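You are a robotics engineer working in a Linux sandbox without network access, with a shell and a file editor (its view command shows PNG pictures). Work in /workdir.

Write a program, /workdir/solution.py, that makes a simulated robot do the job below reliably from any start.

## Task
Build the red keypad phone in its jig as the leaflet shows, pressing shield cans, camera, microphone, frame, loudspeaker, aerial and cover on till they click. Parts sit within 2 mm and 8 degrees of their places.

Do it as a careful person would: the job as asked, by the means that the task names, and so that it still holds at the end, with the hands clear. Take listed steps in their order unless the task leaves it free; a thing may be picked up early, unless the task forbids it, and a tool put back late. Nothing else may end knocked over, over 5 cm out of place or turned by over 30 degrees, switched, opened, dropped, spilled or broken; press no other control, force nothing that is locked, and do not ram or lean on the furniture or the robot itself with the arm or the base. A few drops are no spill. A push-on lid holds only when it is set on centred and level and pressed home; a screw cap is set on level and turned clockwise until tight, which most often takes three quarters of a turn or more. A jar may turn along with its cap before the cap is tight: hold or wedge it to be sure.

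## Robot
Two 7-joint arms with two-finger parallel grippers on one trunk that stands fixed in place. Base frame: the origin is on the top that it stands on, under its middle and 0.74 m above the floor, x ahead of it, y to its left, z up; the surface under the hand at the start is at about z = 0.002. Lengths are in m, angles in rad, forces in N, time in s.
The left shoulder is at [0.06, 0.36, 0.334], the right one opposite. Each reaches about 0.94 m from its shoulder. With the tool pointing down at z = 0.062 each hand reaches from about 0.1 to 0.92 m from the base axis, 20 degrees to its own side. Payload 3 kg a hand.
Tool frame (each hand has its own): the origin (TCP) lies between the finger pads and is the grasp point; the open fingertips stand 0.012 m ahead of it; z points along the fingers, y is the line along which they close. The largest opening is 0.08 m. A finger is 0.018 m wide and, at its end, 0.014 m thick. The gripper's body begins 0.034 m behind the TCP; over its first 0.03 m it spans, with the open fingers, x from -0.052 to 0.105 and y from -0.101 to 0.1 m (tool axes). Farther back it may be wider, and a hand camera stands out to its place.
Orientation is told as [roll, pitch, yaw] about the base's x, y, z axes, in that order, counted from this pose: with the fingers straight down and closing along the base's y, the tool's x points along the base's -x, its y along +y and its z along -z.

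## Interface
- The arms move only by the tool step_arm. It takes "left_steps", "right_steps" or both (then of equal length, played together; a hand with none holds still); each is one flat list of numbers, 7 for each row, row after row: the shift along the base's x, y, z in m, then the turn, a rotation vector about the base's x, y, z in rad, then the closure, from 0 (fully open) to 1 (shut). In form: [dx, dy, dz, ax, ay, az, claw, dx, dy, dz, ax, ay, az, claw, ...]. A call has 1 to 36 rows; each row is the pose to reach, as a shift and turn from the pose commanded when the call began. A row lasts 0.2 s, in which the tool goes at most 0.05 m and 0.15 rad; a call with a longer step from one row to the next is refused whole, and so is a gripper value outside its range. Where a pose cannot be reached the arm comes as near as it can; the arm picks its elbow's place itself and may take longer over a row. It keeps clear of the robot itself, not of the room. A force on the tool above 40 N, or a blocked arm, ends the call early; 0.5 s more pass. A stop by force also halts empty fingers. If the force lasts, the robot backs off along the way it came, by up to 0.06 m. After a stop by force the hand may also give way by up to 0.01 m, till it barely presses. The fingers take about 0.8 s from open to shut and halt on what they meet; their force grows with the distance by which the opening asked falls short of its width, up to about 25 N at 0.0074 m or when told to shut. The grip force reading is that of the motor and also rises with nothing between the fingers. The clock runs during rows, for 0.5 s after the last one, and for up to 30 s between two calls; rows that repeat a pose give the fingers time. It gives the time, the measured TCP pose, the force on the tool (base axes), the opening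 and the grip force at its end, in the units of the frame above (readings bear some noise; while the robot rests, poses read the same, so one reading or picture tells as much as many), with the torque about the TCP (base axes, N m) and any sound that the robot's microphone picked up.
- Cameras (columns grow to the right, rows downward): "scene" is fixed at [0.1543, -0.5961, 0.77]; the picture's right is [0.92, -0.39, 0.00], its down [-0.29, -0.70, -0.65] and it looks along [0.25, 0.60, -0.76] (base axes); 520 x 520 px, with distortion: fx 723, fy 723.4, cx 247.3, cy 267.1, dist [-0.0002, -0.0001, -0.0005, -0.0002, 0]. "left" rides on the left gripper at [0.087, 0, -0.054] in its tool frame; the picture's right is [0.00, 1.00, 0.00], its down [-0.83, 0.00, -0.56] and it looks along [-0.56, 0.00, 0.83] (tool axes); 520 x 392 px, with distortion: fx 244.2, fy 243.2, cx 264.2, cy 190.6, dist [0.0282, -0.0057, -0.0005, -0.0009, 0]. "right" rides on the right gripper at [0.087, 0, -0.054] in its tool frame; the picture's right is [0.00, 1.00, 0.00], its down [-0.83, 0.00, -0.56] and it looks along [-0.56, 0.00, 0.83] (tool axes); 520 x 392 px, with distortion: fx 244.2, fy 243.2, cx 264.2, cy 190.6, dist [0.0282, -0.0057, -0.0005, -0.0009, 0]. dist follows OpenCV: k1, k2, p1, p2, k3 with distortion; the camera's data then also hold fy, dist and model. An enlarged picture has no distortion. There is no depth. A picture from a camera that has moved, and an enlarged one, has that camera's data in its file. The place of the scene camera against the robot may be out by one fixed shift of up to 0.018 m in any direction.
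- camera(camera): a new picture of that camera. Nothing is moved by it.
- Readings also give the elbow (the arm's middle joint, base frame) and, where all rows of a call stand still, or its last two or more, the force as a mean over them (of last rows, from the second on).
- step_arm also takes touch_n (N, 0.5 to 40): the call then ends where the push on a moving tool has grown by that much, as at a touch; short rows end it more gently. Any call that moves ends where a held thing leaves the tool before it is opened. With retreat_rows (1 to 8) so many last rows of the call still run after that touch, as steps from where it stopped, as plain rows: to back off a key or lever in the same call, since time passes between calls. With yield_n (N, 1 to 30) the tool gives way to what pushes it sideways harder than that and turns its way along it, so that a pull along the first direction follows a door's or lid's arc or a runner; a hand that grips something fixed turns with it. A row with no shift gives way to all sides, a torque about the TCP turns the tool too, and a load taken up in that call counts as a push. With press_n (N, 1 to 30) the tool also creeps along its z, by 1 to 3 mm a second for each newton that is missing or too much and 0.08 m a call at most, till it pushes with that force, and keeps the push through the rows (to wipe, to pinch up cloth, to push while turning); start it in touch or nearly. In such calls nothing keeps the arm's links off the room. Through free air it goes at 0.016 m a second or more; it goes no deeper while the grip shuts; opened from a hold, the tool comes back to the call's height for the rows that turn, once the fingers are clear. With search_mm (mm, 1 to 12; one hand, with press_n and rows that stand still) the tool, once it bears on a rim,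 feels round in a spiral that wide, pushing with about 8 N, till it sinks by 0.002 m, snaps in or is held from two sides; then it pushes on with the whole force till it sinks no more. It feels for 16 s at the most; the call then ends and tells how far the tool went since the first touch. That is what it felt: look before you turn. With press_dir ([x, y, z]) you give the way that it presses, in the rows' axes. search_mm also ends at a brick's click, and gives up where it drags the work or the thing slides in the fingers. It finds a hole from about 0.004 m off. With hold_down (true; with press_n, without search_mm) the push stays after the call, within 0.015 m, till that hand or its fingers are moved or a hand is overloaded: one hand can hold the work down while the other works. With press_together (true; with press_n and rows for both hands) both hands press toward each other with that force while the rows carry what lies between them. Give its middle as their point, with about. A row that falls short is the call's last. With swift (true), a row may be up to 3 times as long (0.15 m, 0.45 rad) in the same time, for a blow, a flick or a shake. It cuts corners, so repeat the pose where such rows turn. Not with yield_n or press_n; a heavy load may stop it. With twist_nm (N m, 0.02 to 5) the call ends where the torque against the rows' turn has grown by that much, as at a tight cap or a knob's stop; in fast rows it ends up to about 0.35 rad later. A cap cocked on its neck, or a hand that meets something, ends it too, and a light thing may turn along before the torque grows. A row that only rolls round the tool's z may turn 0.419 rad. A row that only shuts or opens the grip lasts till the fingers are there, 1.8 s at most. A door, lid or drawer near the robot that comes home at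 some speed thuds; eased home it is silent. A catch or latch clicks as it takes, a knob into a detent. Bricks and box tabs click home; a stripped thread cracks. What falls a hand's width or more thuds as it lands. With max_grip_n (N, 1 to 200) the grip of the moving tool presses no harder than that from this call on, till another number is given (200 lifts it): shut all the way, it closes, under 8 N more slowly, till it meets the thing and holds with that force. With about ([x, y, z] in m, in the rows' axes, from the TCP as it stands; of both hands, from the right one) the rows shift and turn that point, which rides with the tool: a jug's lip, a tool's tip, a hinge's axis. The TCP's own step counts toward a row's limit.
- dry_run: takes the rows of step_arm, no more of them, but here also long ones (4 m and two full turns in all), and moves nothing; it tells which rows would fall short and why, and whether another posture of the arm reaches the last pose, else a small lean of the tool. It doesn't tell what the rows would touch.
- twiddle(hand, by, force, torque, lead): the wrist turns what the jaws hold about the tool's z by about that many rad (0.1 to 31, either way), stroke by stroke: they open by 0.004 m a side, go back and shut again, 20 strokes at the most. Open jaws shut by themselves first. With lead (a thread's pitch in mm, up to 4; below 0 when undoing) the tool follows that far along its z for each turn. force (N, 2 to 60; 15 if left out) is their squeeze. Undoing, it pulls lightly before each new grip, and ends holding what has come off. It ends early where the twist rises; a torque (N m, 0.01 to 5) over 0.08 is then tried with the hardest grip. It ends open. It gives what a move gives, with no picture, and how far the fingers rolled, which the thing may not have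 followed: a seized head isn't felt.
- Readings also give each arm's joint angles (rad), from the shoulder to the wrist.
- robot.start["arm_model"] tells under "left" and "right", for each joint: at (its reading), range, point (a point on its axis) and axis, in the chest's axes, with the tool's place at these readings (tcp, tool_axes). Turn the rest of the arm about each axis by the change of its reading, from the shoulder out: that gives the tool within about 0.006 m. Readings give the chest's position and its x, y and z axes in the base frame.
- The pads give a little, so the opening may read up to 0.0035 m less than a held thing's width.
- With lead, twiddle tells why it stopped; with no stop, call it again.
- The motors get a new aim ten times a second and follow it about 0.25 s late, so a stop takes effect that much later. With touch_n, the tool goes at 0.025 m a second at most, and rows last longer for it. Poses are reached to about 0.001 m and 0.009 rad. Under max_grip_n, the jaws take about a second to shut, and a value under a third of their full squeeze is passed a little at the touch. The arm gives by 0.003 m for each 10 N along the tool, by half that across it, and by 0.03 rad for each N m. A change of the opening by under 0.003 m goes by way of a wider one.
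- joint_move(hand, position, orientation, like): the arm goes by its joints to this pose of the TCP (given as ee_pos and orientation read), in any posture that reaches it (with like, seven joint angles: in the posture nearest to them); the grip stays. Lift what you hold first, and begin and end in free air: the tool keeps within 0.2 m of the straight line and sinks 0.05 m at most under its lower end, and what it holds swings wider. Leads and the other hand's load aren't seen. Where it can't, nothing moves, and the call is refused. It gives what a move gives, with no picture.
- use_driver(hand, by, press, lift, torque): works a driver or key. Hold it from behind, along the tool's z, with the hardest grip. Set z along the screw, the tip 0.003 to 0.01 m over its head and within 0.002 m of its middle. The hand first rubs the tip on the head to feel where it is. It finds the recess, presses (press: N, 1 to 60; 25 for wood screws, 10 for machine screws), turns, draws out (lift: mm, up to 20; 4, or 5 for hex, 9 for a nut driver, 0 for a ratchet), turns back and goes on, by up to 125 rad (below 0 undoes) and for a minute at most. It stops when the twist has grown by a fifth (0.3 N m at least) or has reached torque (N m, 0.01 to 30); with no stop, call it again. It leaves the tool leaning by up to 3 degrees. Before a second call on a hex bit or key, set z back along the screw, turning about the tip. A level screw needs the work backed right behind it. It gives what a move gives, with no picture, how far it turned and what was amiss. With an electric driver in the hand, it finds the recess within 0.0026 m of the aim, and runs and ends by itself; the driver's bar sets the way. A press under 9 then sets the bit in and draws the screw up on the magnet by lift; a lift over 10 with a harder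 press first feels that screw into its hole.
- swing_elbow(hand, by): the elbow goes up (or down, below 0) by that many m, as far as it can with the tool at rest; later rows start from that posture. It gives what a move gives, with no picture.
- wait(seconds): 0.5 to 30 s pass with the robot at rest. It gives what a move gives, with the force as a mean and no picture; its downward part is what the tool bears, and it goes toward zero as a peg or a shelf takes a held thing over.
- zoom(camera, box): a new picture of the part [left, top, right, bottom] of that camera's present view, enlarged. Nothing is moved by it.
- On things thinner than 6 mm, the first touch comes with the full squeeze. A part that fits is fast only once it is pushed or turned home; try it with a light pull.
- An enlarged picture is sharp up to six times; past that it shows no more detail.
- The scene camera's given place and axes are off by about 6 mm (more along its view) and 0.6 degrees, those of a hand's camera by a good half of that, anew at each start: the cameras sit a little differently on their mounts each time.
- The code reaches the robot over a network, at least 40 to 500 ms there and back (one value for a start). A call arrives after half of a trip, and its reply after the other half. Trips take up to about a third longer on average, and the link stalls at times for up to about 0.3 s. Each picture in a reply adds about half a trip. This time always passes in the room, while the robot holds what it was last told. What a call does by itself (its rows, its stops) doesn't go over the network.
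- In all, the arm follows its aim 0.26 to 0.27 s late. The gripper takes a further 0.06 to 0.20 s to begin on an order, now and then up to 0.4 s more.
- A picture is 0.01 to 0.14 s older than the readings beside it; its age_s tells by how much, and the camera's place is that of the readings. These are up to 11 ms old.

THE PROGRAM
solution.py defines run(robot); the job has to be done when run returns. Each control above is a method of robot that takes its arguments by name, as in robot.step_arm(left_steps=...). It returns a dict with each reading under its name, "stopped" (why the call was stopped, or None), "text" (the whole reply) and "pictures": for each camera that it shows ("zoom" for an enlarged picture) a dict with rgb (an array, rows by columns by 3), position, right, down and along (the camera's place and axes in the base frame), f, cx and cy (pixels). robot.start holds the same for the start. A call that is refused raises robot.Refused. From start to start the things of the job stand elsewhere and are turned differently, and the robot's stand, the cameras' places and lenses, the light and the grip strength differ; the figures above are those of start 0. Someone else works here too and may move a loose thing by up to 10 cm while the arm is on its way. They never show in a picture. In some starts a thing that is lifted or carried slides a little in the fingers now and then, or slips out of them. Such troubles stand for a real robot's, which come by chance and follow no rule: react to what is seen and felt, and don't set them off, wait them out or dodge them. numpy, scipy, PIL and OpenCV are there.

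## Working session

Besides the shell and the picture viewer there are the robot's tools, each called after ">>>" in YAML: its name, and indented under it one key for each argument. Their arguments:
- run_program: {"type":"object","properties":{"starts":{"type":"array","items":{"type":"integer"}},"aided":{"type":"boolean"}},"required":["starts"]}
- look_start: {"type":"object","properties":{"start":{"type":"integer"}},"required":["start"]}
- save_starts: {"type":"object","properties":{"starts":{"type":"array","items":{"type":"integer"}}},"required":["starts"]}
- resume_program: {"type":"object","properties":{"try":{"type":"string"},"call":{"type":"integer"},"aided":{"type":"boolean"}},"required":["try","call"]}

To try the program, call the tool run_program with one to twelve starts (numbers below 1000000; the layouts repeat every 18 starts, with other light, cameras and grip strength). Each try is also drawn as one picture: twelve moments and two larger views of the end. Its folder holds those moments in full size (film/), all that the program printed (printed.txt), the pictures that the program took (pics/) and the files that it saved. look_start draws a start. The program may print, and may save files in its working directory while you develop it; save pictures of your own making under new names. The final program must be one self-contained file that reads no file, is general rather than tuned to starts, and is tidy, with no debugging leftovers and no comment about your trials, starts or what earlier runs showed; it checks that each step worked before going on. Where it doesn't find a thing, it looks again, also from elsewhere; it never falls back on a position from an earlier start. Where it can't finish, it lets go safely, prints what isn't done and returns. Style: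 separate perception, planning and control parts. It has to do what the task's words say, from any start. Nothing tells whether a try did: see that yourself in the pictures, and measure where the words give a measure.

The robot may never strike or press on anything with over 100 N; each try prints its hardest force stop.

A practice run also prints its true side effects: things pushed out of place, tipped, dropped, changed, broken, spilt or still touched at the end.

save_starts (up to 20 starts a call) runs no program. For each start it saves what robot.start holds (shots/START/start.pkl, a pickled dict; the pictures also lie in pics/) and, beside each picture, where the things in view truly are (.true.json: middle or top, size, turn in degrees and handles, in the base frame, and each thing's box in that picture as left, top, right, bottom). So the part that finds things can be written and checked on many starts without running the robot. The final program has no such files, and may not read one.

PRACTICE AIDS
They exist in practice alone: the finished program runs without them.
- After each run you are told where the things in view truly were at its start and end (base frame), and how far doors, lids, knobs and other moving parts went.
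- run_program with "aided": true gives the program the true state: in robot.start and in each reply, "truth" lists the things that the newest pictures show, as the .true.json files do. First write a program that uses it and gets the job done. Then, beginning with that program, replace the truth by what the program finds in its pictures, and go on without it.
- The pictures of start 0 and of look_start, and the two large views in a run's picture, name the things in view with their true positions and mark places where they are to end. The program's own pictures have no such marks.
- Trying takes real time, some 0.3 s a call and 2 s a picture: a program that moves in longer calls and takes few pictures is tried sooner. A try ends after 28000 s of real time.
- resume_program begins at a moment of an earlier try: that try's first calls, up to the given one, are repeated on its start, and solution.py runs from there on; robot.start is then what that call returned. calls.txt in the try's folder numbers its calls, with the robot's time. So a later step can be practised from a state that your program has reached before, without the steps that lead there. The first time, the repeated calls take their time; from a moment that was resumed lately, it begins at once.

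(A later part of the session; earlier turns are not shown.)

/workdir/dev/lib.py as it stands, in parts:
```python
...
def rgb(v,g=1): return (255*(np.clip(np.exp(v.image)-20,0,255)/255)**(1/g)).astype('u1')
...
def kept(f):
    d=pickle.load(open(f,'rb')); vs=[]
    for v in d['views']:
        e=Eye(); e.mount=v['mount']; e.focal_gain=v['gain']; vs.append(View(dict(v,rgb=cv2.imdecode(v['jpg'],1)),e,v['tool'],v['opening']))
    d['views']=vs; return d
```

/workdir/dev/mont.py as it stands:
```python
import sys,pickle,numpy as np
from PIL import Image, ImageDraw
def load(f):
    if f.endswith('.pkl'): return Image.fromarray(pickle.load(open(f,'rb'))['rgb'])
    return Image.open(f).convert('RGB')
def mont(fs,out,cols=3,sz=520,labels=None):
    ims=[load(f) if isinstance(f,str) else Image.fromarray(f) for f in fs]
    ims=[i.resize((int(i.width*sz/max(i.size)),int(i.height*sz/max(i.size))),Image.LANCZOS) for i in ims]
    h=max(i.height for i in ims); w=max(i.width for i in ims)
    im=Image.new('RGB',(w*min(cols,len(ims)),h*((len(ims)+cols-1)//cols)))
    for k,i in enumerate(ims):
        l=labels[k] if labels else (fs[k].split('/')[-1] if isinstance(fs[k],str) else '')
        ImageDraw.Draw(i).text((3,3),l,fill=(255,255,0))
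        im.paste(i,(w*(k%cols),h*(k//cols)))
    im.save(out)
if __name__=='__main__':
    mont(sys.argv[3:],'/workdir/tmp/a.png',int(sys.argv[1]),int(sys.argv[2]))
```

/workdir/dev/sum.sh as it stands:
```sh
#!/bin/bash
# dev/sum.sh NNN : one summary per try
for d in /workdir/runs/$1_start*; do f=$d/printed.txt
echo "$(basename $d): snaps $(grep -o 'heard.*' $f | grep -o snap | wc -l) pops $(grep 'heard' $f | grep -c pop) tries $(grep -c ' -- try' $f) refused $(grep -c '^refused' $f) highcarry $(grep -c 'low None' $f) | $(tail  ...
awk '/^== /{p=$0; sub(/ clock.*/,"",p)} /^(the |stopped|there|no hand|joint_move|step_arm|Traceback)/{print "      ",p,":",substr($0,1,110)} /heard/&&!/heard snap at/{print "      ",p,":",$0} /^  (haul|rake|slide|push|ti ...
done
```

>>> run_program:
  starts: [28,29,31,32,33,76]
  aided: true

```text
start 28: the program ran to its end; ended at 1327 s after 977 calls; force stops 0; side effects: none; picture: runs/059_start28/film.png
truly, at the start (base frame, m): front shell middle [0.547, 0.325, 0.006], turned 146.0 degrees; keypad middle [0.247, 0.14, 0.015], turned -80.0 degrees; display middle [0.238, 0.219, 0.015], turned -87.0 degrees; earpiece middle [0.364, -0.122, 0.015], turned -87.0 degrees; circuit board middle [0.228, 0.301, 0.015], turned -81.0 degrees; vibration motor middle [0.323, -0.217, 0.015], turned -87.0 degrees; earphone jack middle [0.325, -0.261, 0.016], turned -87.0 degrees; torch module middle [0.27, -0.125, 0.016], turned -87.0 degrees; sim card middle [0.277, -0.251, 0.013], turned -87.0 degrees; phone battery middle [0.151, -0.042, 0.004], turned -91.0 degrees; large shield can middle [0.134, -0.115, 0.001], turned 41.0 degrees; small shield can middle [0.369, -0.216, 0.012], turned -87.0 degrees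; phone camera middle [0.371, -0.258, 0.016], turned -87.0 degrees; inner frame middle [0.396, 0.127, 0.005], turned -156.0 degrees; round loudspeaker middle [0.321, -0.167, 0.016], turned -87.0 degrees; aerial middle [0.274, -0.187, 0.015], turned -87.0 degrees
truly, at the end (base frame, m): front shell middle [0.315, 0.02, 0.016], turned -90.0 degrees; inner frame middle [0.315, 0.02, 0.022], turned -90.0 degrees; back cover middle [0.315, 0.02, 0.025], turned -90.0 degrees; microscope head middle [0.315, -0.735, 0.054], turned -6.0 degrees; gooseneck light middle [0.275, -0.453, 0.048], turned -90.0 degrees; microscope base middle [0.345, -0.595, 0.019], turned -90.0 degrees; pillar middle [0.395, -0.445, 0.086], turned -90.0 degrees; gooseneck light middle [0.335, -0.453, 0.048], turned -90.0 degrees
'cost 1.8 open 12 turn 0', '0.00 0.00 14.80 yaw -90.0 tilt 0.0')
   before grip [ 0.45  0.47 -0.07] sup 0.85 F 0.0
   held [-0.55 -0.02  2.53] [ 0.76 -0.72 -0.33] sup 0.68 w 6.10
    low 3 floor 47
   held [-0.05 -0.02 -0.05] [-1.11  0.87 -0.25] sup 0.71 w 6.10
   release at [-0.    0.    2.99] F 0.2
   host inner frame -0.25 0.22 16.10 yaw 0.1 tilt 0.0
   host front shell -0.12 -0.21 10.00 yaw 0.0 tilt 0.0 sup 0.84 vis 0.17
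   RESULT earphone jack [-0.13 -0.04  0.18] [1.02 0.95 0.4 ] misfit 0.15 0.35 sup 0.90 like 1.00
== battery clock 1179.8
 -- try battery true [151 -42   4] yaw -91.0 tilt 0 call 865 real 1038
  plan battery 151.93 -41.34 2.00 yaw -91.4 tilt 0.0 direct ('left', 0, 'cost 6.3 open 45 turn 0', '0.00 0.00 15.60 yaw -90.0 tilt 0.0')
   steep 0.55 0.37 0.12 -0.00 yaw 0.2 tilt 0.0
   found 151.47 -41.60 0.11 yaw -91.3 tilt 0.8 sup 0.84 like 0.95
  plan battery 150.98 -41.63 -0.00 yaw -91.1 tilt 0.0 direct ('left', 0, 'cost 6.8 open 45 turn 0', '0.00 0.00 15.60 yaw -90.0 tilt 0.0')
   before grip [ 0.17 -0.46 -0.27] sup 0.78 F -0.1
   held [-0.03 -0.33 -0.24] [-0.    0.    0.17] sup 0.78 w 39.20
    low 3 floor 49
   held [-0.1   0.38  0.5 ] [-0.5  -0.29  0.41] sup 0.73 w 39.20
   release at [-0.  0.  0.] F 1.5
   host inner frame 0.52 -0.00 16.10 yaw -0.2 tilt 0.0
   host front shell 0.47 0.18 10.00 yaw 0.1 tilt 0.0 sup 0.85 vis 0.12
   RESULT battery [ 0.33 -0.3  -0.13] [-0.01  0.13 -0.04] misfit 0.47 -0.08 sup 0.71 like 0.94
== back cover clock 1245.3
 -- try back cover None call 916 real 1083
  plan back cover 457.18 -59.42 2.00 yaw -4.2 tilt 0.0 direct ('left', 0, 'cost 3.8 open 80 turn 0', '-10.50 0.00 16.30 yaw -90.0 tilt 0.0')
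   steep 0.72 0.03 -0.21 0.00 yaw -0.0 tilt 0.0
   found 457.30 -59.49 1.78 yaw -4.2 tilt 0.3 sup 0.90 like 0.99
  plan back cover 457.41 -59.41 2.00 yaw -4.2 tilt 0.0 direct ('left', 0, 'cost 3.8 open 80 turn 0', '-10.50 0.00 16.30 yaw -90.0 tilt 0.0')
   before grip [-0.26 -0.24  0.11] sup 0.92 F 0.0
   held [ 0.41 -0.33 -0.3 ] [ 0.15  0.11 -0.29] sup 0.81 w 53.70
    low 1 floor 50
   held [-0.23 -0.43 -0.4 ] [-0.26  0.42 -0.1 ] sup 0.82 w 53.70
   release at [-0. -0.  0.] F -0.6
   RESULT back cover [ 0.09 -0.31  0.26] [-0.07  0.97 -0.18] misfit 0.46 0.79 sup 0.88 like 0.94
    press z 32.20 F 0.4
    press z 32.00 F 2.5
      heard snap at call 969 step_arm
    press z 31.00 F 3.2
   RESULT back cover [-0.03 -0.39 -0.24] [-0.17  0.23 -0.35] misfit 0.59 0.05 sup 0.82 like 0.95
The phone is built.
clock 1327.2

start 29: the program ran to its end; ended at 1251 s after 1057 calls; force stops 1, the hardest at 40 N; side effects: none; picture: runs/059_start29/film.png
truly, at the start (base frame, m): front shell middle [0.484, 0.356, 0.006], turned -133.0 degrees; keypad middle [0.239, 0.184, 0.015], turned -103.0 degrees; display middle [0.261, 0.26, 0.015], turned -110.0 degrees; earpiece middle [0.318, -0.105, 0.015], turned -112.0 degrees; circuit board middle [0.284, 0.339, 0.015], turned -104.0 degrees; sim card middle [0.184, -0.184, 0.013], turned -112.0 degrees; phone battery middle [0.416, -0.224, 0.006], turned 123.0 degrees; large shield can middle [0.356, 0.06, 0.013], turned 72.0 degrees; small shield can middle [0.282, -0.192, 0.012], turned -112.0 degrees; inner frame middle [0.427, 0.101, 0.005], turned 8.0 degrees; round loudspeaker middle [0.259, -0.126, 0.016], turned -112.0 degrees; aerial middle [0.208, -0.125, 0.015], turned -112.0 degrees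; back cover middle [0.445, -0.062, 0.008], turned -14.0 degrees; leaflet middle [0.637, 0.04, 0.135], turned -92.0 degrees; clamp knob middle [0.365, -0.35, 0.014], turned -90.0 degrees; pillar middle [0.395, -0.445, 0.086], turned -90.0 degrees
truly, at the end (base frame, m): front shell middle [0.315, 0.02, 0.016], turned -90.0 degrees; back cover middle [0.315, 0.02, 0.025], turned -90.0 degrees; microscope head middle [0.315, -0.735, 0.054], turned -6.0 degrees; gooseneck light middle [0.275, -0.454, 0.048], turned -90.0 degrees; microscope base middle [0.345, -0.595, 0.019], turned -90.0 degrees; pillar middle [0.395, -0.445, 0.086], turned -90.0 degrees; gooseneck light middle [0.335, -0.454, 0.048], turned -90.0 degrees
10
   RESULT earphone jack [-0.01  0.17 -0.16] [ 1.21  0.2  -0.42] misfit 0.14 -0.01 sup 0.71 like 0.91
== battery clock 1115.3
 -- try battery true [ 416 -224    6] yaw 123.0 tilt 0 call 952 real 1076
  plan battery 416.20 -224.20 2.00 yaw 123.4 tilt 0.0 direct ('right', 0, 'cost 0.4 open 45 turn 0', '0.00 0.00 15.60 yaw 90.0 tilt 0.0')
   steep 0.57 0.30 0.61 -0.00 yaw -0.3 tilt 0.0
   found 415.63 -224.29 2.37 yaw 123.4 tilt 0.9 sup 0.78 like 0.94
  plan battery 415.32 -224.58 2.00 yaw 123.1 tilt 0.0 direct ('right', 0, 'cost 0.4 open 45 turn 0', '0.00 0.00 15.60 yaw 90.0 tilt 0.0')
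   before grip [-0.32  0.16  0.13] sup 0.81 F -0.2
   held [ 0.06  0.07 -0.22] [0.64 0.04 0.03] sup 0.83 w 39.40
    low None floor 49
    low 1 floor 49
   held [-0.01 -0.1   0.05] [-0.05 -0.01 -0.09] sup 0.85 w 39.40
   release at [0. 0. 0.] F -0.9
   host inner frame 0.57 -1.18 16.10 yaw 0.2 tilt 0.0
   host front shell 0.09 -0.14 10.00 yaw -0.3 tilt 0.0 sup 0.85 vis 0.17
   RESULT battery [-0.22  1.61 -1.17] [1.55 0.58 0.03] misfit 1.54 -0.24 sup 0.75 like 0.96
    touch z 28.90 F 3.0
    drag z 29.10 F 2.6
== battery clock 1186.9
 -- try battery true [296  21  26] yaw -90.0 tilt 0 call 1000 real 1134
   host inner frame -0.30 -0.50 16.10 yaw -0.1 tilt 0.0
   host front shell -0.44 -0.20 10.00 yaw 0.1 tilt 0.0 sup 0.82 vis 0.22
   RESULT battery [-0.41  0.2   0.47] [ 0.23 -0.23  0.06] misfit 0.48 0.66 sup 0.81 like 0.95
== back cover clock 1192.9
 -- try back cover true [445 -62   8] yaw -14.0 tilt 0 call 1008 real 1139
  plan back cover 444.69 -62.09 2.00 yaw -14.2 tilt 0.0 direct ('right', 0, 'cost 0.6 open 59 turn 0', '0.00 0.00 16.30 yaw 90.0 tilt 0.0')
   steep 0.89 0.01 0.02 -0.00 yaw -0.0 tilt 0.0
   found 444.76 -62.00 1.96 yaw -14.2 tilt 0.3 sup 0.93 like 0.99
  plan back cover 444.75 -61.96 2.00 yaw -14.2 tilt 0.0 direct ('right', 0, 'cost 0.6 open 59 turn 0', '0.00 0.00 16.30 yaw 90.0 tilt 0.0')
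   before grip [ 0.11 -0.01  0.09] sup 0.89 F -0.6
   held [ 0.29  0.32 -0.34] [ 0.42 -0.14 -0.03] sup 0.87 w 53.60
    low 1 floor 50
   held [ 0.02 -0.13  0.02] [-0.05  0.14 -0.01] sup 0.85 w 53.60
   release at [ 0. -0.  0.] F -0.2
   RESULT back cover [-0.03 -0.25  0.49] [ 0.33 -0.06 -0.04] misfit 0.31 0.88 sup 0.89 like 0.99
    press z 32.00 F -0.1
    press z 31.80 F 2.3
      heard snap at call 1046 step_arm
    press z 31.00 F 3.0
   RESULT back cover [-0.29 -0.42 -0.2 ] [ 0.11  0.16 -0.09] misfit 0.56 -0.01 sup 0.86 like 0.98
The phone is built.
clock 1251.2

start 31: the program ran to its end; ended at 945 s after 958 calls; force stops 0; side effects: none; picture: runs/059_start31/film.png
truly, at the start (base frame, m): front shell middle [0.489, 0.365, 0.006], turned 156.0 degrees; keypad middle [0.203, 0.137, 0.015], turned -120.0 degrees; display middle [0.246, 0.205, 0.015], turned -127.0 degrees; earpiece middle [0.35, -0.109, 0.015], turned -91.0 degrees; circuit board middle [0.29, 0.274, 0.015], turned -121.0 degrees; vibration motor middle [0.302, -0.2, 0.015], turned -91.0 degrees; earphone jack middle [0.301, -0.244, 0.016], turned -91.0 degrees; torch module middle [0.256, -0.105, 0.016], turned -91.0 degrees; sim card middle [0.253, -0.231, 0.013], turned -91.0 degrees; phone battery middle [0.118, -0.194, 0.004], turned 137.0 degrees; large shield can middle [0.482, -0.211, 0.003], turned 73.0 degrees; small shield can middle [0.348, -0.203, 0.012], turned -91.0 degrees; phone camera middle [0.347, -0.245, 0.016], turned -91.0 degrees; inner frame middle [0.454, 0.171, 0.005], turned -156.0 degrees; round loudspeaker middle [0.303, -0.15, 0.016], turned -91.0 degrees; aerial middle [0.255, -0.167, 0.015], turned -91.0 degrees
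truly, at the end (base frame, m): front shell middle [0.315, 0.02, 0.016], turned -90.0 degrees; inner frame middle [0.315, 0.02, 0.022], turned -90.0 degrees; back cover middle [0.315, 0.02, 0.025], turned -90.0 degrees; microscope head middle [0.315, -0.735, 0.054], turned -6.0 degrees; gooseneck light middle [0.275, -0.454, 0.048], turned -90.0 degrees; microscope base middle [0.345, -0.595, 0.019], turned -90.0 degrees; pillar middle [0.395, -0.445, 0.086], turned -90.0 degrees; gooseneck light middle [0.335, -0.454, 0.048], turned -90.0 degrees
.67 10.00 yaw -0.1 tilt 0.0 sup 0.77 vis 0.18
   RESULT earphone jack [ 0.52 -0.32  0.42] [ 0.8   1.18 -0.3 ] misfit 0.69 0.58 sup 0.69 like 0.97
== battery clock 809.7
 -- try battery true [ 118 -194    4] yaw 137.0 tilt 0 call 830 real 892
  plan battery 118.58 -194.70 2.00 yaw 136.9 tilt 0.0 direct ('left', 0, 'cost 9.1 open 45 turn 0', '0.00 2.96 17.09 yaw 90.0 tilt 17.2')
   steep 0.53 0.53 -0.28 -0.00 yaw -0.1 tilt 0.0
   found 117.72 -194.39 0.49 yaw 136.9 tilt 1.1 sup 0.77 like 0.94
  plan battery 117.38 -195.07 -0.00 yaw 136.6 tilt 0.0 direct ('left', 0, 'cost 9.2 open 45 turn 0', '0.00 2.96 17.09 yaw 90.0 tilt 17.2')
   before grip [ 0.03  1.18 -0.01] sup 0.73 F -0.1
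   held [-0.37  0.17 -0.09] [ 0.15 -0.07  0.06] sup 0.75 w 39.60
    low 8 floor 50
   held [0.04 0.41 0.02] [ 0.06 -0.1  -0.09] sup 0.73 w 39.60
   release at [0.   0.   0.37] F -0.6
   host inner frame 0.03 -0.59 16.10 yaw -0.3 tilt 0.0
   host front shell -0.12 -0.43 10.00 yaw -0.3 tilt 0.0 sup 0.75 vis 0.16
   RESULT battery [-0.32 -1.85  1.34] [-2.02  0.52  0.14] misfit 1.80 2.48 sup 0.79 like 0.92
    touch z 31.00 F 3.7
    drag z 29.10 F 3.3
== battery clock 876.6
 -- try battery true [296  20  26] yaw -90.0 tilt 0 call 888 real 952
   host inner frame 0.43 -0.64 16.10 yaw -0.1 tilt 0.0
   host front shell 0.40 -0.29 10.00 yaw -0.1 tilt 0.0 sup 0.76 vis 0.23
   RESULT battery [-0.7   0.55  0.7 ] [-0.19  1.29 -0.07] misfit 0.86 1.23 sup 0.78 like 0.93
== back cover clock 883.4
 -- try back cover None call 896 real 958
  plan back cover 480.43 -76.84 2.00 yaw -1.0 tilt 0.0 direct ('left', 0, 'cost 2.0 open 59 turn 0', '0.00 0.00 16.30 yaw -90.0 tilt 0.0')
   steep 0.67 0.32 -0.05 0.00 yaw -0.2 tilt 0.0
   found 480.67 -76.66 2.27 yaw -1.2 tilt 0.5 sup 0.89 like 1.00
  plan back cover 480.66 -76.93 2.00 yaw -1.2 tilt 0.0 direct ('left', 0, 'cost 2.0 open 59 turn 0', '0.00 0.00 16.30 yaw -90.0 tilt 0.0')
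   before grip [-0.04 -0.22 -0.04] sup 0.88 F 2.3
   held [ 0.75 -0.79  0.27] [ 0.24 -0.25  0.06] sup 0.82 w 54.00
    low 1 floor 51
   held [-0.2  -0.4  -0.41] [-0.18  0.44  0.04] sup 0.78 w 54.00
   release at [ 0. -0.  0.] F -1.0
   RESULT back cover [0.3  0.38 0.32] [0.15 1.41 0.08] misfit 0.61 1.14 sup 0.87 like 0.98
    press z 32.10 F 1.6
    press z 32.00 F 2.8
    press z 32.00 F 4.2
      heard snap at call 948 step_arm
    press z 30.90 F 7.0
   RESULT back cover [ 0.42  0.22 -0.63] [0.18 0.16 0.17] misfit 0.58 -0.37 sup 0.82 like 0.97
The phone is built.
clock 944.5

start 32: the program ran to its end; ended at 1268 s after 1037 calls; force stops 0; side effects: none; picture: runs/059_start32/film.png
truly, at the start (base frame, m): front shell middle [0.492, 0.318, 0.006], turned -97.0 degrees; keypad middle [0.29, 0.162, 0.015], turned -58.0 degrees; display middle [0.251, 0.232, 0.015], turned -65.0 degrees; earpiece middle [0.292, -0.099, 0.015], turned -64.0 degrees; circuit board middle [0.211, 0.303, 0.015], turned -59.0 degrees; vibration motor middle [0.291, -0.201, 0.015], turned -64.0 degrees; earphone jack middle [0.311, -0.241, 0.016], turned -64.0 degrees; torch module middle [0.207, -0.138, 0.016], turned -64.0 degrees; sim card middle [0.262, -0.251, 0.013], turned -64.0 degrees; phone battery middle [0.464, -0.271, 0.006], turned 19.0 degrees; large shield can middle [0.254, -0.11, 0.011], turned 7.0 degrees; small shield can middle [0.334, -0.183, 0.012], turned -64.0 degrees; phone camera middle [0.352, -0.221, 0.016], turned -64.0 degrees; inner frame middle [0.473, 0.177, 0.005], turned 151.0 degrees; round loudspeaker middle [0.269, -0.156, 0.016], turned -64.0 degrees; aerial middle [0.234, -0.194, 0.015], turned -64.0 degrees
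truly, at the end (base frame, m): front shell middle [0.315, 0.02, 0.016], turned -90.0 degrees; inner frame middle [0.315, 0.02, 0.022], turned -90.0 degrees; back cover middle [0.315, 0.02, 0.025], turned -90.0 degrees; microscope head middle [0.315, -0.735, 0.054], turned -6.0 degrees; gooseneck light middle [0.275, -0.454, 0.048], turned -90.0 degrees; microscope base middle [0.345, -0.595, 0.019], turned -90.0 degrees; pillar middle [0.395, -0.445, 0.086], turned -90.0 degrees; gooseneck light middle [0.335, -0.454, 0.048], turned -90.0 degrees
st 1.9 open 12 turn 0', '0.00 0.00 14.80 yaw -90.0 tilt 0.0')
   before grip [-0.05 -0.07 -0.01] sup 0.88 F 0.1
   held [ 0.03 -0.02  0.55] [ 0.65 -0.52 -0.01] sup 0.75 w 6.30
    low 2 floor 47
   held [ 0.02 -0.02 -0.02] [-0.14 -0.14  0.13] sup 0.79 w 6.30
   release at [ 0.  -0.   1.1] F -0.5
   host inner frame -0.28 -0.26 16.10 yaw 0.2 tilt 0.0
   host front shell -0.26 -0.28 10.00 yaw 0.2 tilt 0.0 sup 0.92 vis 0.17
   RESULT earphone jack [ 0.14 -0.32  0.06] [ 0.9   0.98 -0.89] misfit 0.46 0.21 sup 0.88 like 1.00
== battery clock 1164.5
 -- try battery true [ 464 -271    6] yaw 19.0 tilt 0 call 945 real 1094
  plan battery 464.01 -270.93 2.00 yaw 18.2 tilt 0.0 direct ('left', 0, 'cost 0.7 open 45 turn 0', '0.00 0.00 15.60 yaw -90.0 tilt 0.0')
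   steep 0.62 0.10 -0.11 0.00 yaw 0.2 tilt 0.0
   found 464.06 -270.92 2.69 yaw 18.4 tilt 0.6 sup 0.82 like 0.97
  plan battery 464.22 -271.58 2.00 yaw 18.6 tilt 0.0 direct ('left', 0, 'cost 0.7 open 45 turn 0', '0.00 0.00 15.60 yaw -90.0 tilt 0.0')
   before grip [ 0.06 -0.07  0.12] sup 0.85 F -0.1
   held [ 0.01 -0.31 -0.19] [-0.07 -0.16  0.22] sup 0.84 w 39.30
    low 2 floor 48
   held [0.06 0.07 0.32] [-0.7   0.51 -0.35] sup 0.79 w 39.30
   release at [ 0.  -0.   0.2] F 0.8
   host inner frame -0.16 -0.10 16.10 yaw 0.0 tilt 0.0
   host front shell -0.18 -0.09 10.00 yaw -0.0 tilt 0.0 sup 0.92 vis 0.12
   RESULT battery [-0.16 -0.2   0.1 ] [-0.14  0.36  0.17] misfit 0.29 0.29 sup 0.73 like 0.96
== back cover clock 1208.8
 -- try back cover None call 984 real 1124
  plan back cover 432.11 -123.04 2.00 yaw 178.8 tilt 0.0 direct ('left', 0, 'cost 0.3 open 59 turn 0', '0.00 0.00 16.30 yaw 90.0 tilt 0.0')
   steep 0.88 0.07 -0.21 -0.00 yaw -0.2 tilt 0.0
   found 432.07 -122.84 2.23 yaw 178.6 tilt 0.3 sup 0.92 like 0.99
  plan back cover 432.12 -123.11 2.00 yaw 178.6 tilt 0.0 direct ('left', 0, 'cost 0.3 open 59 turn 0', '0.00 0.00 16.30 yaw 90.0 tilt 0.0')
   before grip [0.23 0.28 0.06] sup 0.89 F -0.5
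   held [-0.38  0.17 -0.28] [ 0.32 -0.39 -0.18] sup 0.83 w 53.50
    low 1 floor 50
   held [-0.13 -0.01 -1.32] [0.01 1.33 0.13] sup 0.86 w 53.60
   release at [ 0. -0.  0.] F -0.3
   RESULT back cover [ 0.12 -0.45  0.9 ] [ 0.27  0.2  -0.04] misfit 0.53 1.29 sup 0.90 like 0.99
    press z 32.20 F 1.8
    press z 32.00 F 2.9
      heard snap at call 1022 step_arm
    press z 31.10 F 3.3
   RESULT back cover [-0.01 -0.4  -0.27] [ 0.05  0.08 -0.02] misfit 0.41 -0.17 sup 0.87 like 0.97
The phone is built.
clock 1267.5

start 33: the program ran to its end; ended at 1099 s after 1014 calls; force stops 0; side effects: none; picture: runs/059_start33/film.png
truly, at the start (base frame, m): front shell middle [0.477, 0.355, 0.006], turned -90.0 degrees; keypad middle [0.276, 0.206, 0.015], turned -69.0 degrees; display middle [0.251, 0.282, 0.015], turned -76.0 degrees; earpiece middle [0.342, -0.071, 0.015], turned -85.0 degrees; circuit board middle [0.225, 0.36, 0.015], turned -70.0 degrees; vibration motor middle [0.303, -0.167, 0.015], turned -85.0 degrees; earphone jack middle [0.307, -0.21, 0.016], turned -85.0 degrees; torch module middle [0.248, -0.077, 0.016], turned -85.0 degrees; sim card middle [0.258, -0.202, 0.013], turned -85.0 degrees; phone battery middle [0.117, -0.06, 0.004], turned 140.0 degrees; large shield can middle [0.395, -0.013, 0.01], turned -9.0 degrees; small shield can middle [0.349, -0.165, 0.012], turned -85.0 degrees; phone camera middle [0.353, -0.207, 0.016], turned -85.0 degrees; inner frame middle [0.408, 0.21, 0.005], turned -5.0 degrees; round loudspeaker middle [0.299, -0.117, 0.016], turned -85.0 degrees; aerial middle [0.253, -0.139, 0.015], turned -85.0 degrees
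truly, at the end (base frame, m): front shell middle [0.315, 0.07, 0.016], turned -90.0 degrees; back cover middle [0.315, 0.07, 0.025], turned -90.0 degrees; microscope head middle [0.315, -0.685, 0.054], turned -6.0 degrees; microscope base middle [0.345, -0.545, 0.019], turned -90.0 degrees
2 -0.04  0.05] [ 1.68 -0.2   0.22] sup 0.78 w 6.40
   release at [-0.    0.    0.19] F -0.3
   host inner frame -0.39 0.07 16.10 yaw 0.2 tilt 0.0
   host front shell -0.25 -0.25 10.00 yaw -0.0 tilt 0.0 sup 0.87 vis 0.17
   RESULT earphone jack [-0.17  0.27  0.22] [ 1.72 -0.17  0.06] misfit 0.27 0.43 sup 0.89 like 1.00
== battery clock 983.4
 -- try battery true [117 -60   4] yaw 140.0 tilt 0 call 921 real 1008
  plan battery 117.50 -60.57 2.00 yaw 140.4 tilt 0.0 direct ('left', 1, 'cost 17.9 open 60 turn 0', '2.96 0.00 17.09 yaw 0.0 tilt 17.2')
   steep 0.53 0.43 -0.81 -0.00 yaw -0.4 tilt 0.0
   found 116.60 -59.88 0.04 yaw 140.1 tilt 0.5 sup 0.75 like 0.95
  plan battery 116.02 -59.27 -0.00 yaw 140.6 tilt 0.0 direct ('left', 1, 'cost 18.9 open 60 turn 0', '2.96 0.00 17.09 yaw 0.0 tilt 17.2')
   before grip [0.01 0.43 0.19] sup 0.85 F -0.4
   held [-0.25 -0.29  0.26] [0.13 0.3  0.57] sup 0.85 w 54.00
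    low 3 floor 50
   held [ 0.07  0.03 -0.07] [-0.05 -0.21 -0.21] sup 0.87 w 54.00
   release at [ 0.   -0.    3.34] F 0.5
   host inner frame -0.23 0.15 16.10 yaw 0.4 tilt 0.0
   host front shell -0.14 0.40 10.00 yaw 0.0 tilt 0.0 sup 0.80 vis 0.22
   RESULT battery [0.36 0.38 0.57] [-0.4   0.35 -0.26] misfit 0.63 0.88 sup 0.80 like 0.95
== back cover clock 1021.4
 -- try back cover None call 956 real 1036
  plan back cover 430.37 -12.27 2.00 yaw 4.2 tilt 0.0 direct ('left', 0, 'cost 1.5 open 59 turn 0', '0.00 0.00 16.30 yaw -90.0 tilt 0.0')
   steep 0.84 -0.10 0.02 -0.00 yaw 0.1 tilt 0.0
   found 430.36 -12.18 2.10 yaw 4.3 tilt 0.5 sup 0.94 like 0.99
  plan back cover 430.48 -12.44 2.00 yaw 4.3 tilt 0.0 direct ('left', 0, 'cost 1.5 open 59 turn 0', '0.00 0.00 16.30 yaw -90.0 tilt 0.0')
   before grip [-0.13  0.35 -0.02] sup 0.92 F 0.7
   held [ 0.58 -0.09  0.12] [-0.05  0.1   0.17] sup 0.87 w 53.30
    low 1 floor 50
   held [-0.33 -0.37 -0.32] [-0.11  0.55 -0.25] sup 0.83 w 53.30
   release at [-0.  0.  0.] F 1.5
   RESULT back cover [ 0.1  -0.15  2.03] [ 0.71 -0.52  0.42] misfit 0.47 3.04 sup 0.79 like 0.94
    touch z 32.00 F 2.1
    drag z 32.00 F 2.5
== back cover clock 1072.7
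 -- try back cover None call 993 real 1074
   RESULT back cover [-0.04 -0.22  0.82] [ 0.18 -0.11  0.32] misfit 0.43 1.07 sup 0.91 like 0.97
    press z 32.30 F -0.7
    press z 32.10 F 1.8
      heard snap at call 1006 step_arm
    press z 31.00 F 1.5
   RESULT back cover [-0.03 -0.47 -0.08] [-0.05  0.02  0.12] misfit 0.54 -0.01 sup 0.85 like 0.97
The phone is built.
clock 1098.7

start 76: the program ran to its end; ended at 2055 s after 1261 calls; force stops 0; side effects: none; picture: runs/059_start76/film.png
truly, at the start (base frame, m): front shell middle [0.452, 0.708, 0.006], turned 133.0 degrees; circuit board middle [0.138, 0.636, 0.015], turned -99.0 degrees; earphone jack middle [0.183, 0.126, 0.016], turned -75.0 degrees; sim card middle [0.133, 0.126, 0.013], turned -75.0 degrees; phone battery middle [0.443, 0.084, 0.006], turned -72.0 degrees; large shield can middle [0.144, 0.09, 0.006], turned -41.0 degrees; small shield can middle [0.217, 0.179, 0.012], turned -75.0 degrees; inner frame middle [0.38, 0.409, 0.005], turned 7.0 degrees; round loudspeaker middle [0.159, 0.217, 0.016], turned -75.0 degrees; aerial middle [0.117, 0.188, 0.015], turned -75.0 degrees; back cover middle [0.398, 0.231, 0.008], turned -8.0 degrees; leaflet middle [0.552, 0.355, 0.135], turned -90.0 degrees; eyecup middle [0.435, -0.08, 0.012], turned -90.0 degrees; clamp knob middle [0.315, 0.0, 0.014], turned -90.0 degrees; eyecup middle [0.435, -0.155, 0.012], turned -90.0 degrees; leaflet middle [0.581, -0.245, 0.135], turned -90.0 degrees
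truly, at the end (base frame, m): front shell middle [0.265, 0.37, 0.016], turned -90.0 degrees; inner frame middle [0.265, 0.37, 0.022], turned -90.0 degrees; back cover middle [0.265, 0.37, 0.025], turned -90.0 degrees; focus bracket middle [0.31, -0.506, 0.025], turned -84.0 degrees; ribbed parts mat middle [0.123, 0.555, 0.007], turned -101.0 degrees
eld [ 0.31 -0.03  0.1 ] [ 1.6   0.45 -0.12] sup 0.74 w 6.70
    low 1 floor 48
   held [ 0.06 -0.04  0.06] [ 0.02 -0.43  0.15] sup 0.82 w 6.70
   release at [0.   0.   0.41] F 0.3
   host inner frame -0.37 0.00 16.10 yaw 0.4 tilt 0.0
   host front shell -0.31 -0.35 10.00 yaw -0.1 tilt 0.0 sup 0.86 vis 0.17
   RESULT earphone jack [-0.15  0.27  0.24] [ 1.04  0.8  -0.23] misfit 0.27 0.40 sup 0.91 like 0.99
== battery clock 1875.5
 -- try battery true [443  84   6] yaw -72.0 tilt 0 call 1139 real 1639
  plan battery 442.85 83.78 2.00 yaw -71.8 tilt 0.0 direct ('left', 0, 'cost 8.9 open 45 turn 0', '0.00 0.00 15.60 yaw -90.0 tilt 0.0')
   steep 0.61 -0.15 0.32 0.00 yaw 0.1 tilt 0.0
   found 443.16 84.14 2.31 yaw -71.8 tilt 0.6 sup 0.80 like 0.96
  plan battery 442.83 84.23 2.00 yaw -71.7 tilt 0.0 direct ('left', 0, 'cost 9.0 open 45 turn 0', '0.00 0.00 15.60 yaw -90.0 tilt 0.0')
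   before grip [ 0.01 -0.31  0.05] sup 0.68 F -0.3
   held [-0.27 -0.59 -0.32] [-0.08  0.06 -0.34] sup 0.74 w 39.40
    low None floor 48
    low None floor 48
refused
   held [-0.1   0.38  0.45] [-0.48 -0.26  0.36] sup 0.78 w 39.40
   release at [-0.   0.   0.1] F 1.1
   host inner frame -0.51 0.28 16.10 yaw 0.3 tilt 0.0
   host front shell -0.49 -0.16 10.00 yaw -0.0 tilt 0.0 sup 0.88 vis 0.15
   RESULT battery [-0.32 -0.46  0.2 ] [ 0.68 -0.18  0.3 ] misfit 0.68 0.59 sup 0.71 like 0.94
== back cover clock 1946.4
 -- try back cover true [398 231   8] yaw -8.0 tilt 0 call 1188 real 1705
  plan back cover 398.07 229.74 2.00 yaw -8.1 tilt 0.0 direct ('left', 0, 'cost 7.9 open 80 turn 0', '-10.50 0.00 16.30 yaw -90.0 tilt 0.0')
   steep 0.72 0.10 0.45 0.00 yaw -0.0 tilt 0.0
   found 398.31 230.28 1.95 yaw -8.2 tilt 0.3 sup 0.92 like 0.94
  plan back cover 398.38 230.30 2.00 yaw -8.2 tilt 0.0 direct ('left', 0, 'cost 7.9 open 80 turn 0', '-10.50 0.00 16.30 yaw -90.0 tilt 0.0')
   before grip [-0.08 -0.1   0.23] sup 0.90 F 1.2
   held [ 0.46 -0.54 -0.35] [-0.12  0.1   0.2 ] sup 0.79 w 53.70
    low None floor 50
    low None floor 50
refused
   held [-0.29 -0.29 -0.4 ] [-0.    0.53 -0.12] sup 0.83 w 53.70
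   release at [-0. -0.  0.] F 1.7
   RESULT back cover [0.11 0.06 0.6 ] [ 0.56 -0.66 -0.21] misfit 0.17 1.51 sup 0.77 like 0.92
    press z 33.00 F 0.3
    press z 31.70 F 2.9
    press z 31.50 F 5.6
      heard snap at call 1242 step_arm
    press z 30.90 F 4.9
   RESULT back cover [ 0.15  0.1  -0.17] [ 0.38  0.09 -0.25] misfit 0.32 0.28 sup 0.83 like 0.96
The phone is built.
clock 2054.4
```

```bash
cd /workdir; dev/sum.sh 059; cat > tmp/t19.py <<'E'
import sys,glob,re
for d in sorted(glob.glob(f'/workdir/runs/{sys.argv[1]}_start*')):
    last={}
    for l in open(d+'/printed.txt'):
        m=re.match(r'   RESULT (.*?) \[',l)
        if m: last[m[1]]=[float(x) for x in re.findall(r'-?\d+\.\d*(?:e-?\d+)?',l)]
    bad={k:v[:6] for k,v in last.items() if max(map(abs,v[:3]))>1.2 or max(map(abs,v[3:6]))>4.5}
    print(d.split('/')[-1],len(last),'mic',last.get('microphone',[0]*6)[5],'cam',last.get('camera',[0]*6)[5],bad)
E
python tmp/t19.py 059; grep -h -A16 "^== camera" runs/059_start*/printed.txt | grep -E "held|release" | cut -c1-100
```

```text
059_start28: snaps 8 pops 0 tries 18 refused 0 highcarry 1 | The phone is built. clock 1327.2 
059_start29: snaps 8 pops 0 tries 22 refused 2 highcarry 4 | The phone is built. clock 1251.2 
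      1        == front shell : stopped (left hand): the force on the tool passed its limit at 40 N (the readings are from after the stop); th
      1        == front shell : the phone has been shaken
      1        == circuit board : stopped (right hand): the held thing left the tool; the commanded pose is now the measured one
059_start31: snaps 8 pops 0 tries 19 refused 2 highcarry 3 | The phone is built. clock 944.5 
059_start32: snaps 8 pops 0 tries 22 refused 7 highcarry 3 | The phone is built. clock 1267.5 
      1        == circuit board : the left hand does not get there
      1        == large shield can : the large shield can is not in the fingers
      1        == large shield can : stopped (left hand): the held thing left the tool; the commanded pose is now the measured one
059_start33: snaps 8 pops 0 tries 21 refused 0 highcarry 0 | The phone is built. clock 1098.7 
      1        == front shell : the fingers meet something beside the front shell
059_start76: snaps 8 pops 0 tries 25 refused 11 highcarry 9 | The phone is built. clock 2054.4 
      1        == earpiece :   haul None [ 17.4  -26.85   0.  ]
      2        == display : stopped (left hand): the held thing left the tool; the commanded pose is now the measured one
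      1        == keypad :   haul None [11.85 29.73  0.  ]
      1        == microphone :   haul ('left', '216.66 178.62 20.30 yaw 104.6 tilt 0.0') [ 21.2  -23.97   0.  ]
      1        == microphone : the microphone has not gone into its place
059_start28 18 mic 1.45 cam -0.71 {}
059_start29 18 mic 0.86 cam 2.34 {}
059_start31 18 mic -1.14 cam -0.82 {'earpiece': [0.27, -0.32, 0.4, -8.93, -0.87, 1.03]}
059_start32 18 mic 0.65 cam -0.7 {}
059_start33 18 mic -0.35 cam 0.48 {}
059_start76 18 mic 1.61 cam -0.4 {}
   held [0.41 0.03 1.61] [-3.16  0.53 -0.21] sup 0.63 w 7.40
   held [ 0.09  0.04 -0.26] [-0.97 -1.65 -0.3 ] sup 0.70 w 7.40
   release at [0.   0.   2.42] F 0.0
   held [ 0.56 -0.01  0.52] [ 3.96 -2.39  0.04] sup 0.71 w 8.00
   held [-0.08 -0.08 -0.92] [ 2.04 -1.94 -0.  ] sup 0.70 w 8.00
   release at [-0.    0.    0.76] F 0.5
   held [0.4  0.01 0.6 ] [ 0.55 -1.6   0.16] sup 0.64 w 7.60
   held [-0.08  0.01 -0.22] [ 1.05  0.88 -0.06] sup 0.69 w 7.60
   release at [-0.    0.    1.35] F 1.9
   held [-0.05  0.02  0.51] [1.06 3.56 0.08] sup 0.65 w 7.80
   held [0.18 0.   0.01] [-0.63 -3.85  0.11] sup 0.69 w 7.80
   release at [0.   0.   1.58] F 0.0
   held [0.01 0.52 0.94] [1.27 1.3  0.15] sup 0.59 w 7.90
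   held [-0.05  0.19  1.  ] [-1.89 -2.88 -0.06] sup 0.63 w 7.90
   release at [0.  0.  2.9] F 0.4
   held [ 0.12 -0.03  0.15] [1.84 0.14 0.05] sup 0.73 w 7.90
   held [ 0.06 -0.03 -0.44] [-0.01  2.19  0.17] sup 0.72 w 7.90
   release at [ 0.   -0.    0.75] F -0.7
```

```bash
cd /workdir; sed -n '/== front shell/,/== earpiece/p' runs/059_start29/printed.txt | cut -c1-170 | head -40; echo; sed -n '/== front shell/,/== earpiece/p' runs/059_start33/printed.txt | cut -c1-170 | head -14; echo;  sed -n '/== earpiece/,/== display/p' runs/059_start31/printed.txt | cut -c1-170; ls runs/059_start31 | grep earp; python - <<'E'
exec(open('/workdir/dev/lib.py').read())
ims=[]
for r in ('059_start31','059_start28'):
    d=kept(glob.glob(f'runs/{r}/*set_earpiece.pkl')[-1])
    for v in d['views'][::2]: ims.append(rgb(v,1.6))
mont(ims,'tmp/a.png',4,390)
E
```

```text
== front shell clock 131.3
 -- try front shell true [484 356   6] yaw -133.0 tilt 0 call 115 real 252
  plan large shield can 359.54 57.81 2.00 yaw -107.7 tilt 0.0 aside None
   steep 0.34 -3.37 -2.19 0.00 yaw 0.2 tilt 0.0
   found 357.05 60.55 11.63 yaw -108.4 tilt 0.5 sup 0.83 like 0.99
  plan large shield can 357.17 60.39 11.45 yaw -108.1 tilt 0.0 aside ('left', 0, 'cost 2.2 open 30 turn 0', '0.00 0.00 12.60 yaw -90.0 tilt 0.0')
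      stopped stopped (left hand): the force on the tool passed its limit at 40 N (the readings are from after the stop); the commanded pose is now the measured one at ca
stopped (left hand): the force on the tool passed its limit at 40 N (the readings are from after the stop); the commanded pose is now the measured one
the phone has been shaken
== front shell clock 190.4
 -- try front shell true [484 356   6] yaw -133.0 tilt 0 call 146 real 287
  plan large shield can 357.17 60.39 11.45 yaw -108.1 tilt 0.0 aside ('left', 0, 'cost 2.2 open 30 turn 0', '0.00 0.00 12.60 yaw 90.0 tilt 0.0')
   steep 0.81 0.16 -0.09 0.00 yaw -0.1 tilt 0.0
   found 357.00 60.20 11.59 yaw -108.1 tilt 0.3 sup 0.89 like 0.99
  plan large shield can 357.05 60.08 11.45 yaw -108.1 tilt 0.0 aside ('left', 0, 'cost 2.3 open 30 turn 0', '0.00 0.00 12.60 yaw 90.0 tilt 0.0')
   before grip [-0.35  0.11  0.21] sup 0.85 F -0.5
   held [ 0.09 -0.02  0.06] [ 0.71 -0.54 -0.32] sup 0.91 w 23.80
    low 1 floor 37
   held [-0.02 -0.01 -0.02] [ 0.28  0.18 -0.11] sup 0.94 w 23.80
   release at [0.   0.   0.29] F -0.1
== front shell clock 233.8
 -- try front shell true [484 356   6] yaw -133.0 tilt 0 call 188 real 326
  plan front shell 483.73 355.13 2.00 yaw -133.1 tilt 0.0 direct ('left', 0, 'cost 0.4 open 59 turn 0', '0.00 0.00 13.80 yaw 90.0 tilt 0.0')
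   steep 0.63 -0.44 -0.01 0.00 yaw -0.1 tilt 0.0
   found 483.91 355.56 2.25 yaw -133.2 tilt 0.2 sup 0.77 like 0.99
  plan front shell 484.03 355.55 2.00 yaw -133.2 tilt 0.0 direct ('left', 0, 'cost 0.4 open 59 turn 0', '0.00 0.00 13.80 yaw 90.0 tilt 0.0')
   before grip [-0.01 -0.36  0.08] sup 0.81 F -0.8
   held [-0.12  0.13 -0.14] [-0.02 -0.23 -0.14] sup 0.77 w 53.20
    low 1 floor 38
   held [ 0.02 -0.1   0.19] [0.06 0.14 0.02] sup 0.78 w 53.20
   release at [ 0. -0.  0.] F 1.1
   RESULT front shell [-0.12  0.32 -0.26] [ 0.09 -0.15  0.1 ] misfit 0.39 -0.09 sup 0.77 like 0.99
== earpiece clock 271.3

== front shell clock 126.9
 -- try front shell true [477 355   6] yaw -90.0 tilt 0 call 116 real 242
  plan front shell 476.72 355.50 2.00 yaw -89.7 tilt 0.0 direct ('left', 0, 'cost 0.4 open 59 turn 0', '0.00 0.00 13.80 yaw -90.0 tilt 0.0')
   steep 0.65 -0.05 0.37 0.00 yaw -0.0 tilt 0.0
   found 477.05 355.48 2.55 yaw -89.7 tilt 0.4 sup 0.76 like 0.90
  plan front shell 476.40 355.43 2.00 yaw -89.8 tilt 0.0 direct ('left', 0, 'cost 0.4 open 59 turn 0', '0.00 0.00 13.80 yaw 90.0 tilt 0.0')
the fingers meet something beside the front shell
== front shell clock 177.2
 -- try front shell true [437 321   6] yaw -95.0 tilt 0 call 129 real 269
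  plan front shell 476.40 355.43 2.00 yaw -89.8 tilt 0.0 direct ('left', 0, 'cost 0.4 open 59 turn 0', '0.00 0.00 13.80 yaw -90.0 tilt 0.0')
   steep 0.48 34.51 -39.44 0.00 yaw -4.9 tilt 0.0
   found 437.22 320.82 2.23 yaw -94.7 tilt 0.3 sup 0.80 like 0.93
  plan front shell 437.16 320.96 2.00 yaw -94.6 tilt 0.0 direct ('left', 0, 'cost 0.4 open 59 turn 0', '0.00 0.00 13.80 yaw -90.0 tilt 0.0')
   before grip [0.25 0.12 0.2 ] sup 0.83 F 0.4

== earpiece clock 184.5
 -- try earpiece true [ 350 -109   15] yaw -91.0 tilt 0 call 163 real 292
  plan earpiece 350.12 -109.46 13.10 yaw -91.5 tilt 0.0 direct ('left', 0, 'cost 2.1 open 20 turn 0', '0.00 -4.80 12.90 yaw -90.0 tilt 0.0')
   steep 0.84 0.10 0.28 -0.00 yaw -0.0 tilt 0.0
   found 350.57 -109.51 13.28 yaw -91.7 tilt 2.7 sup 0.72 like 0.97
  plan earpiece 350.32 -109.07 13.10 yaw -91.2 tilt 0.0 direct ('left', 0, 'cost 2.1 open 20 turn 0', '0.00 -4.80 12.90 yaw -90.0 tilt 0.0')
   before grip [ 0.27 -0.03 -0.07] sup 0.92 F -0.1
   held [-0.03 -0.03  1.06] [-0.1  -1.69  0.01] sup 0.90 w 14.70
    low 1 floor 37
   held [ 0.02 -0.01  0.02] [-1.47 -0.32  0.12] sup 0.86 w 14.70
   release at [-0.   -0.    3.98] F -0.8
   host front shell 0.01 0.37 10.00 yaw 0.2 tilt 0.0
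   RESULT earpiece [ 0.27 -0.32  0.4 ] [-8.93 -0.87  1.03] misfit 0.35 1.04 sup 0.84 like 0.97
== display clock 214.9
007_found_earpiece.pkl
008_held_earpiece.pkl
009_held_earpiece.pkl
010_set_earpiece.pkl
070_found_earphone_jack.pkl
071_held_earphone_jack.pkl
072_held_earphone_jack.pkl
073_set_earphone_jack.pkl
```

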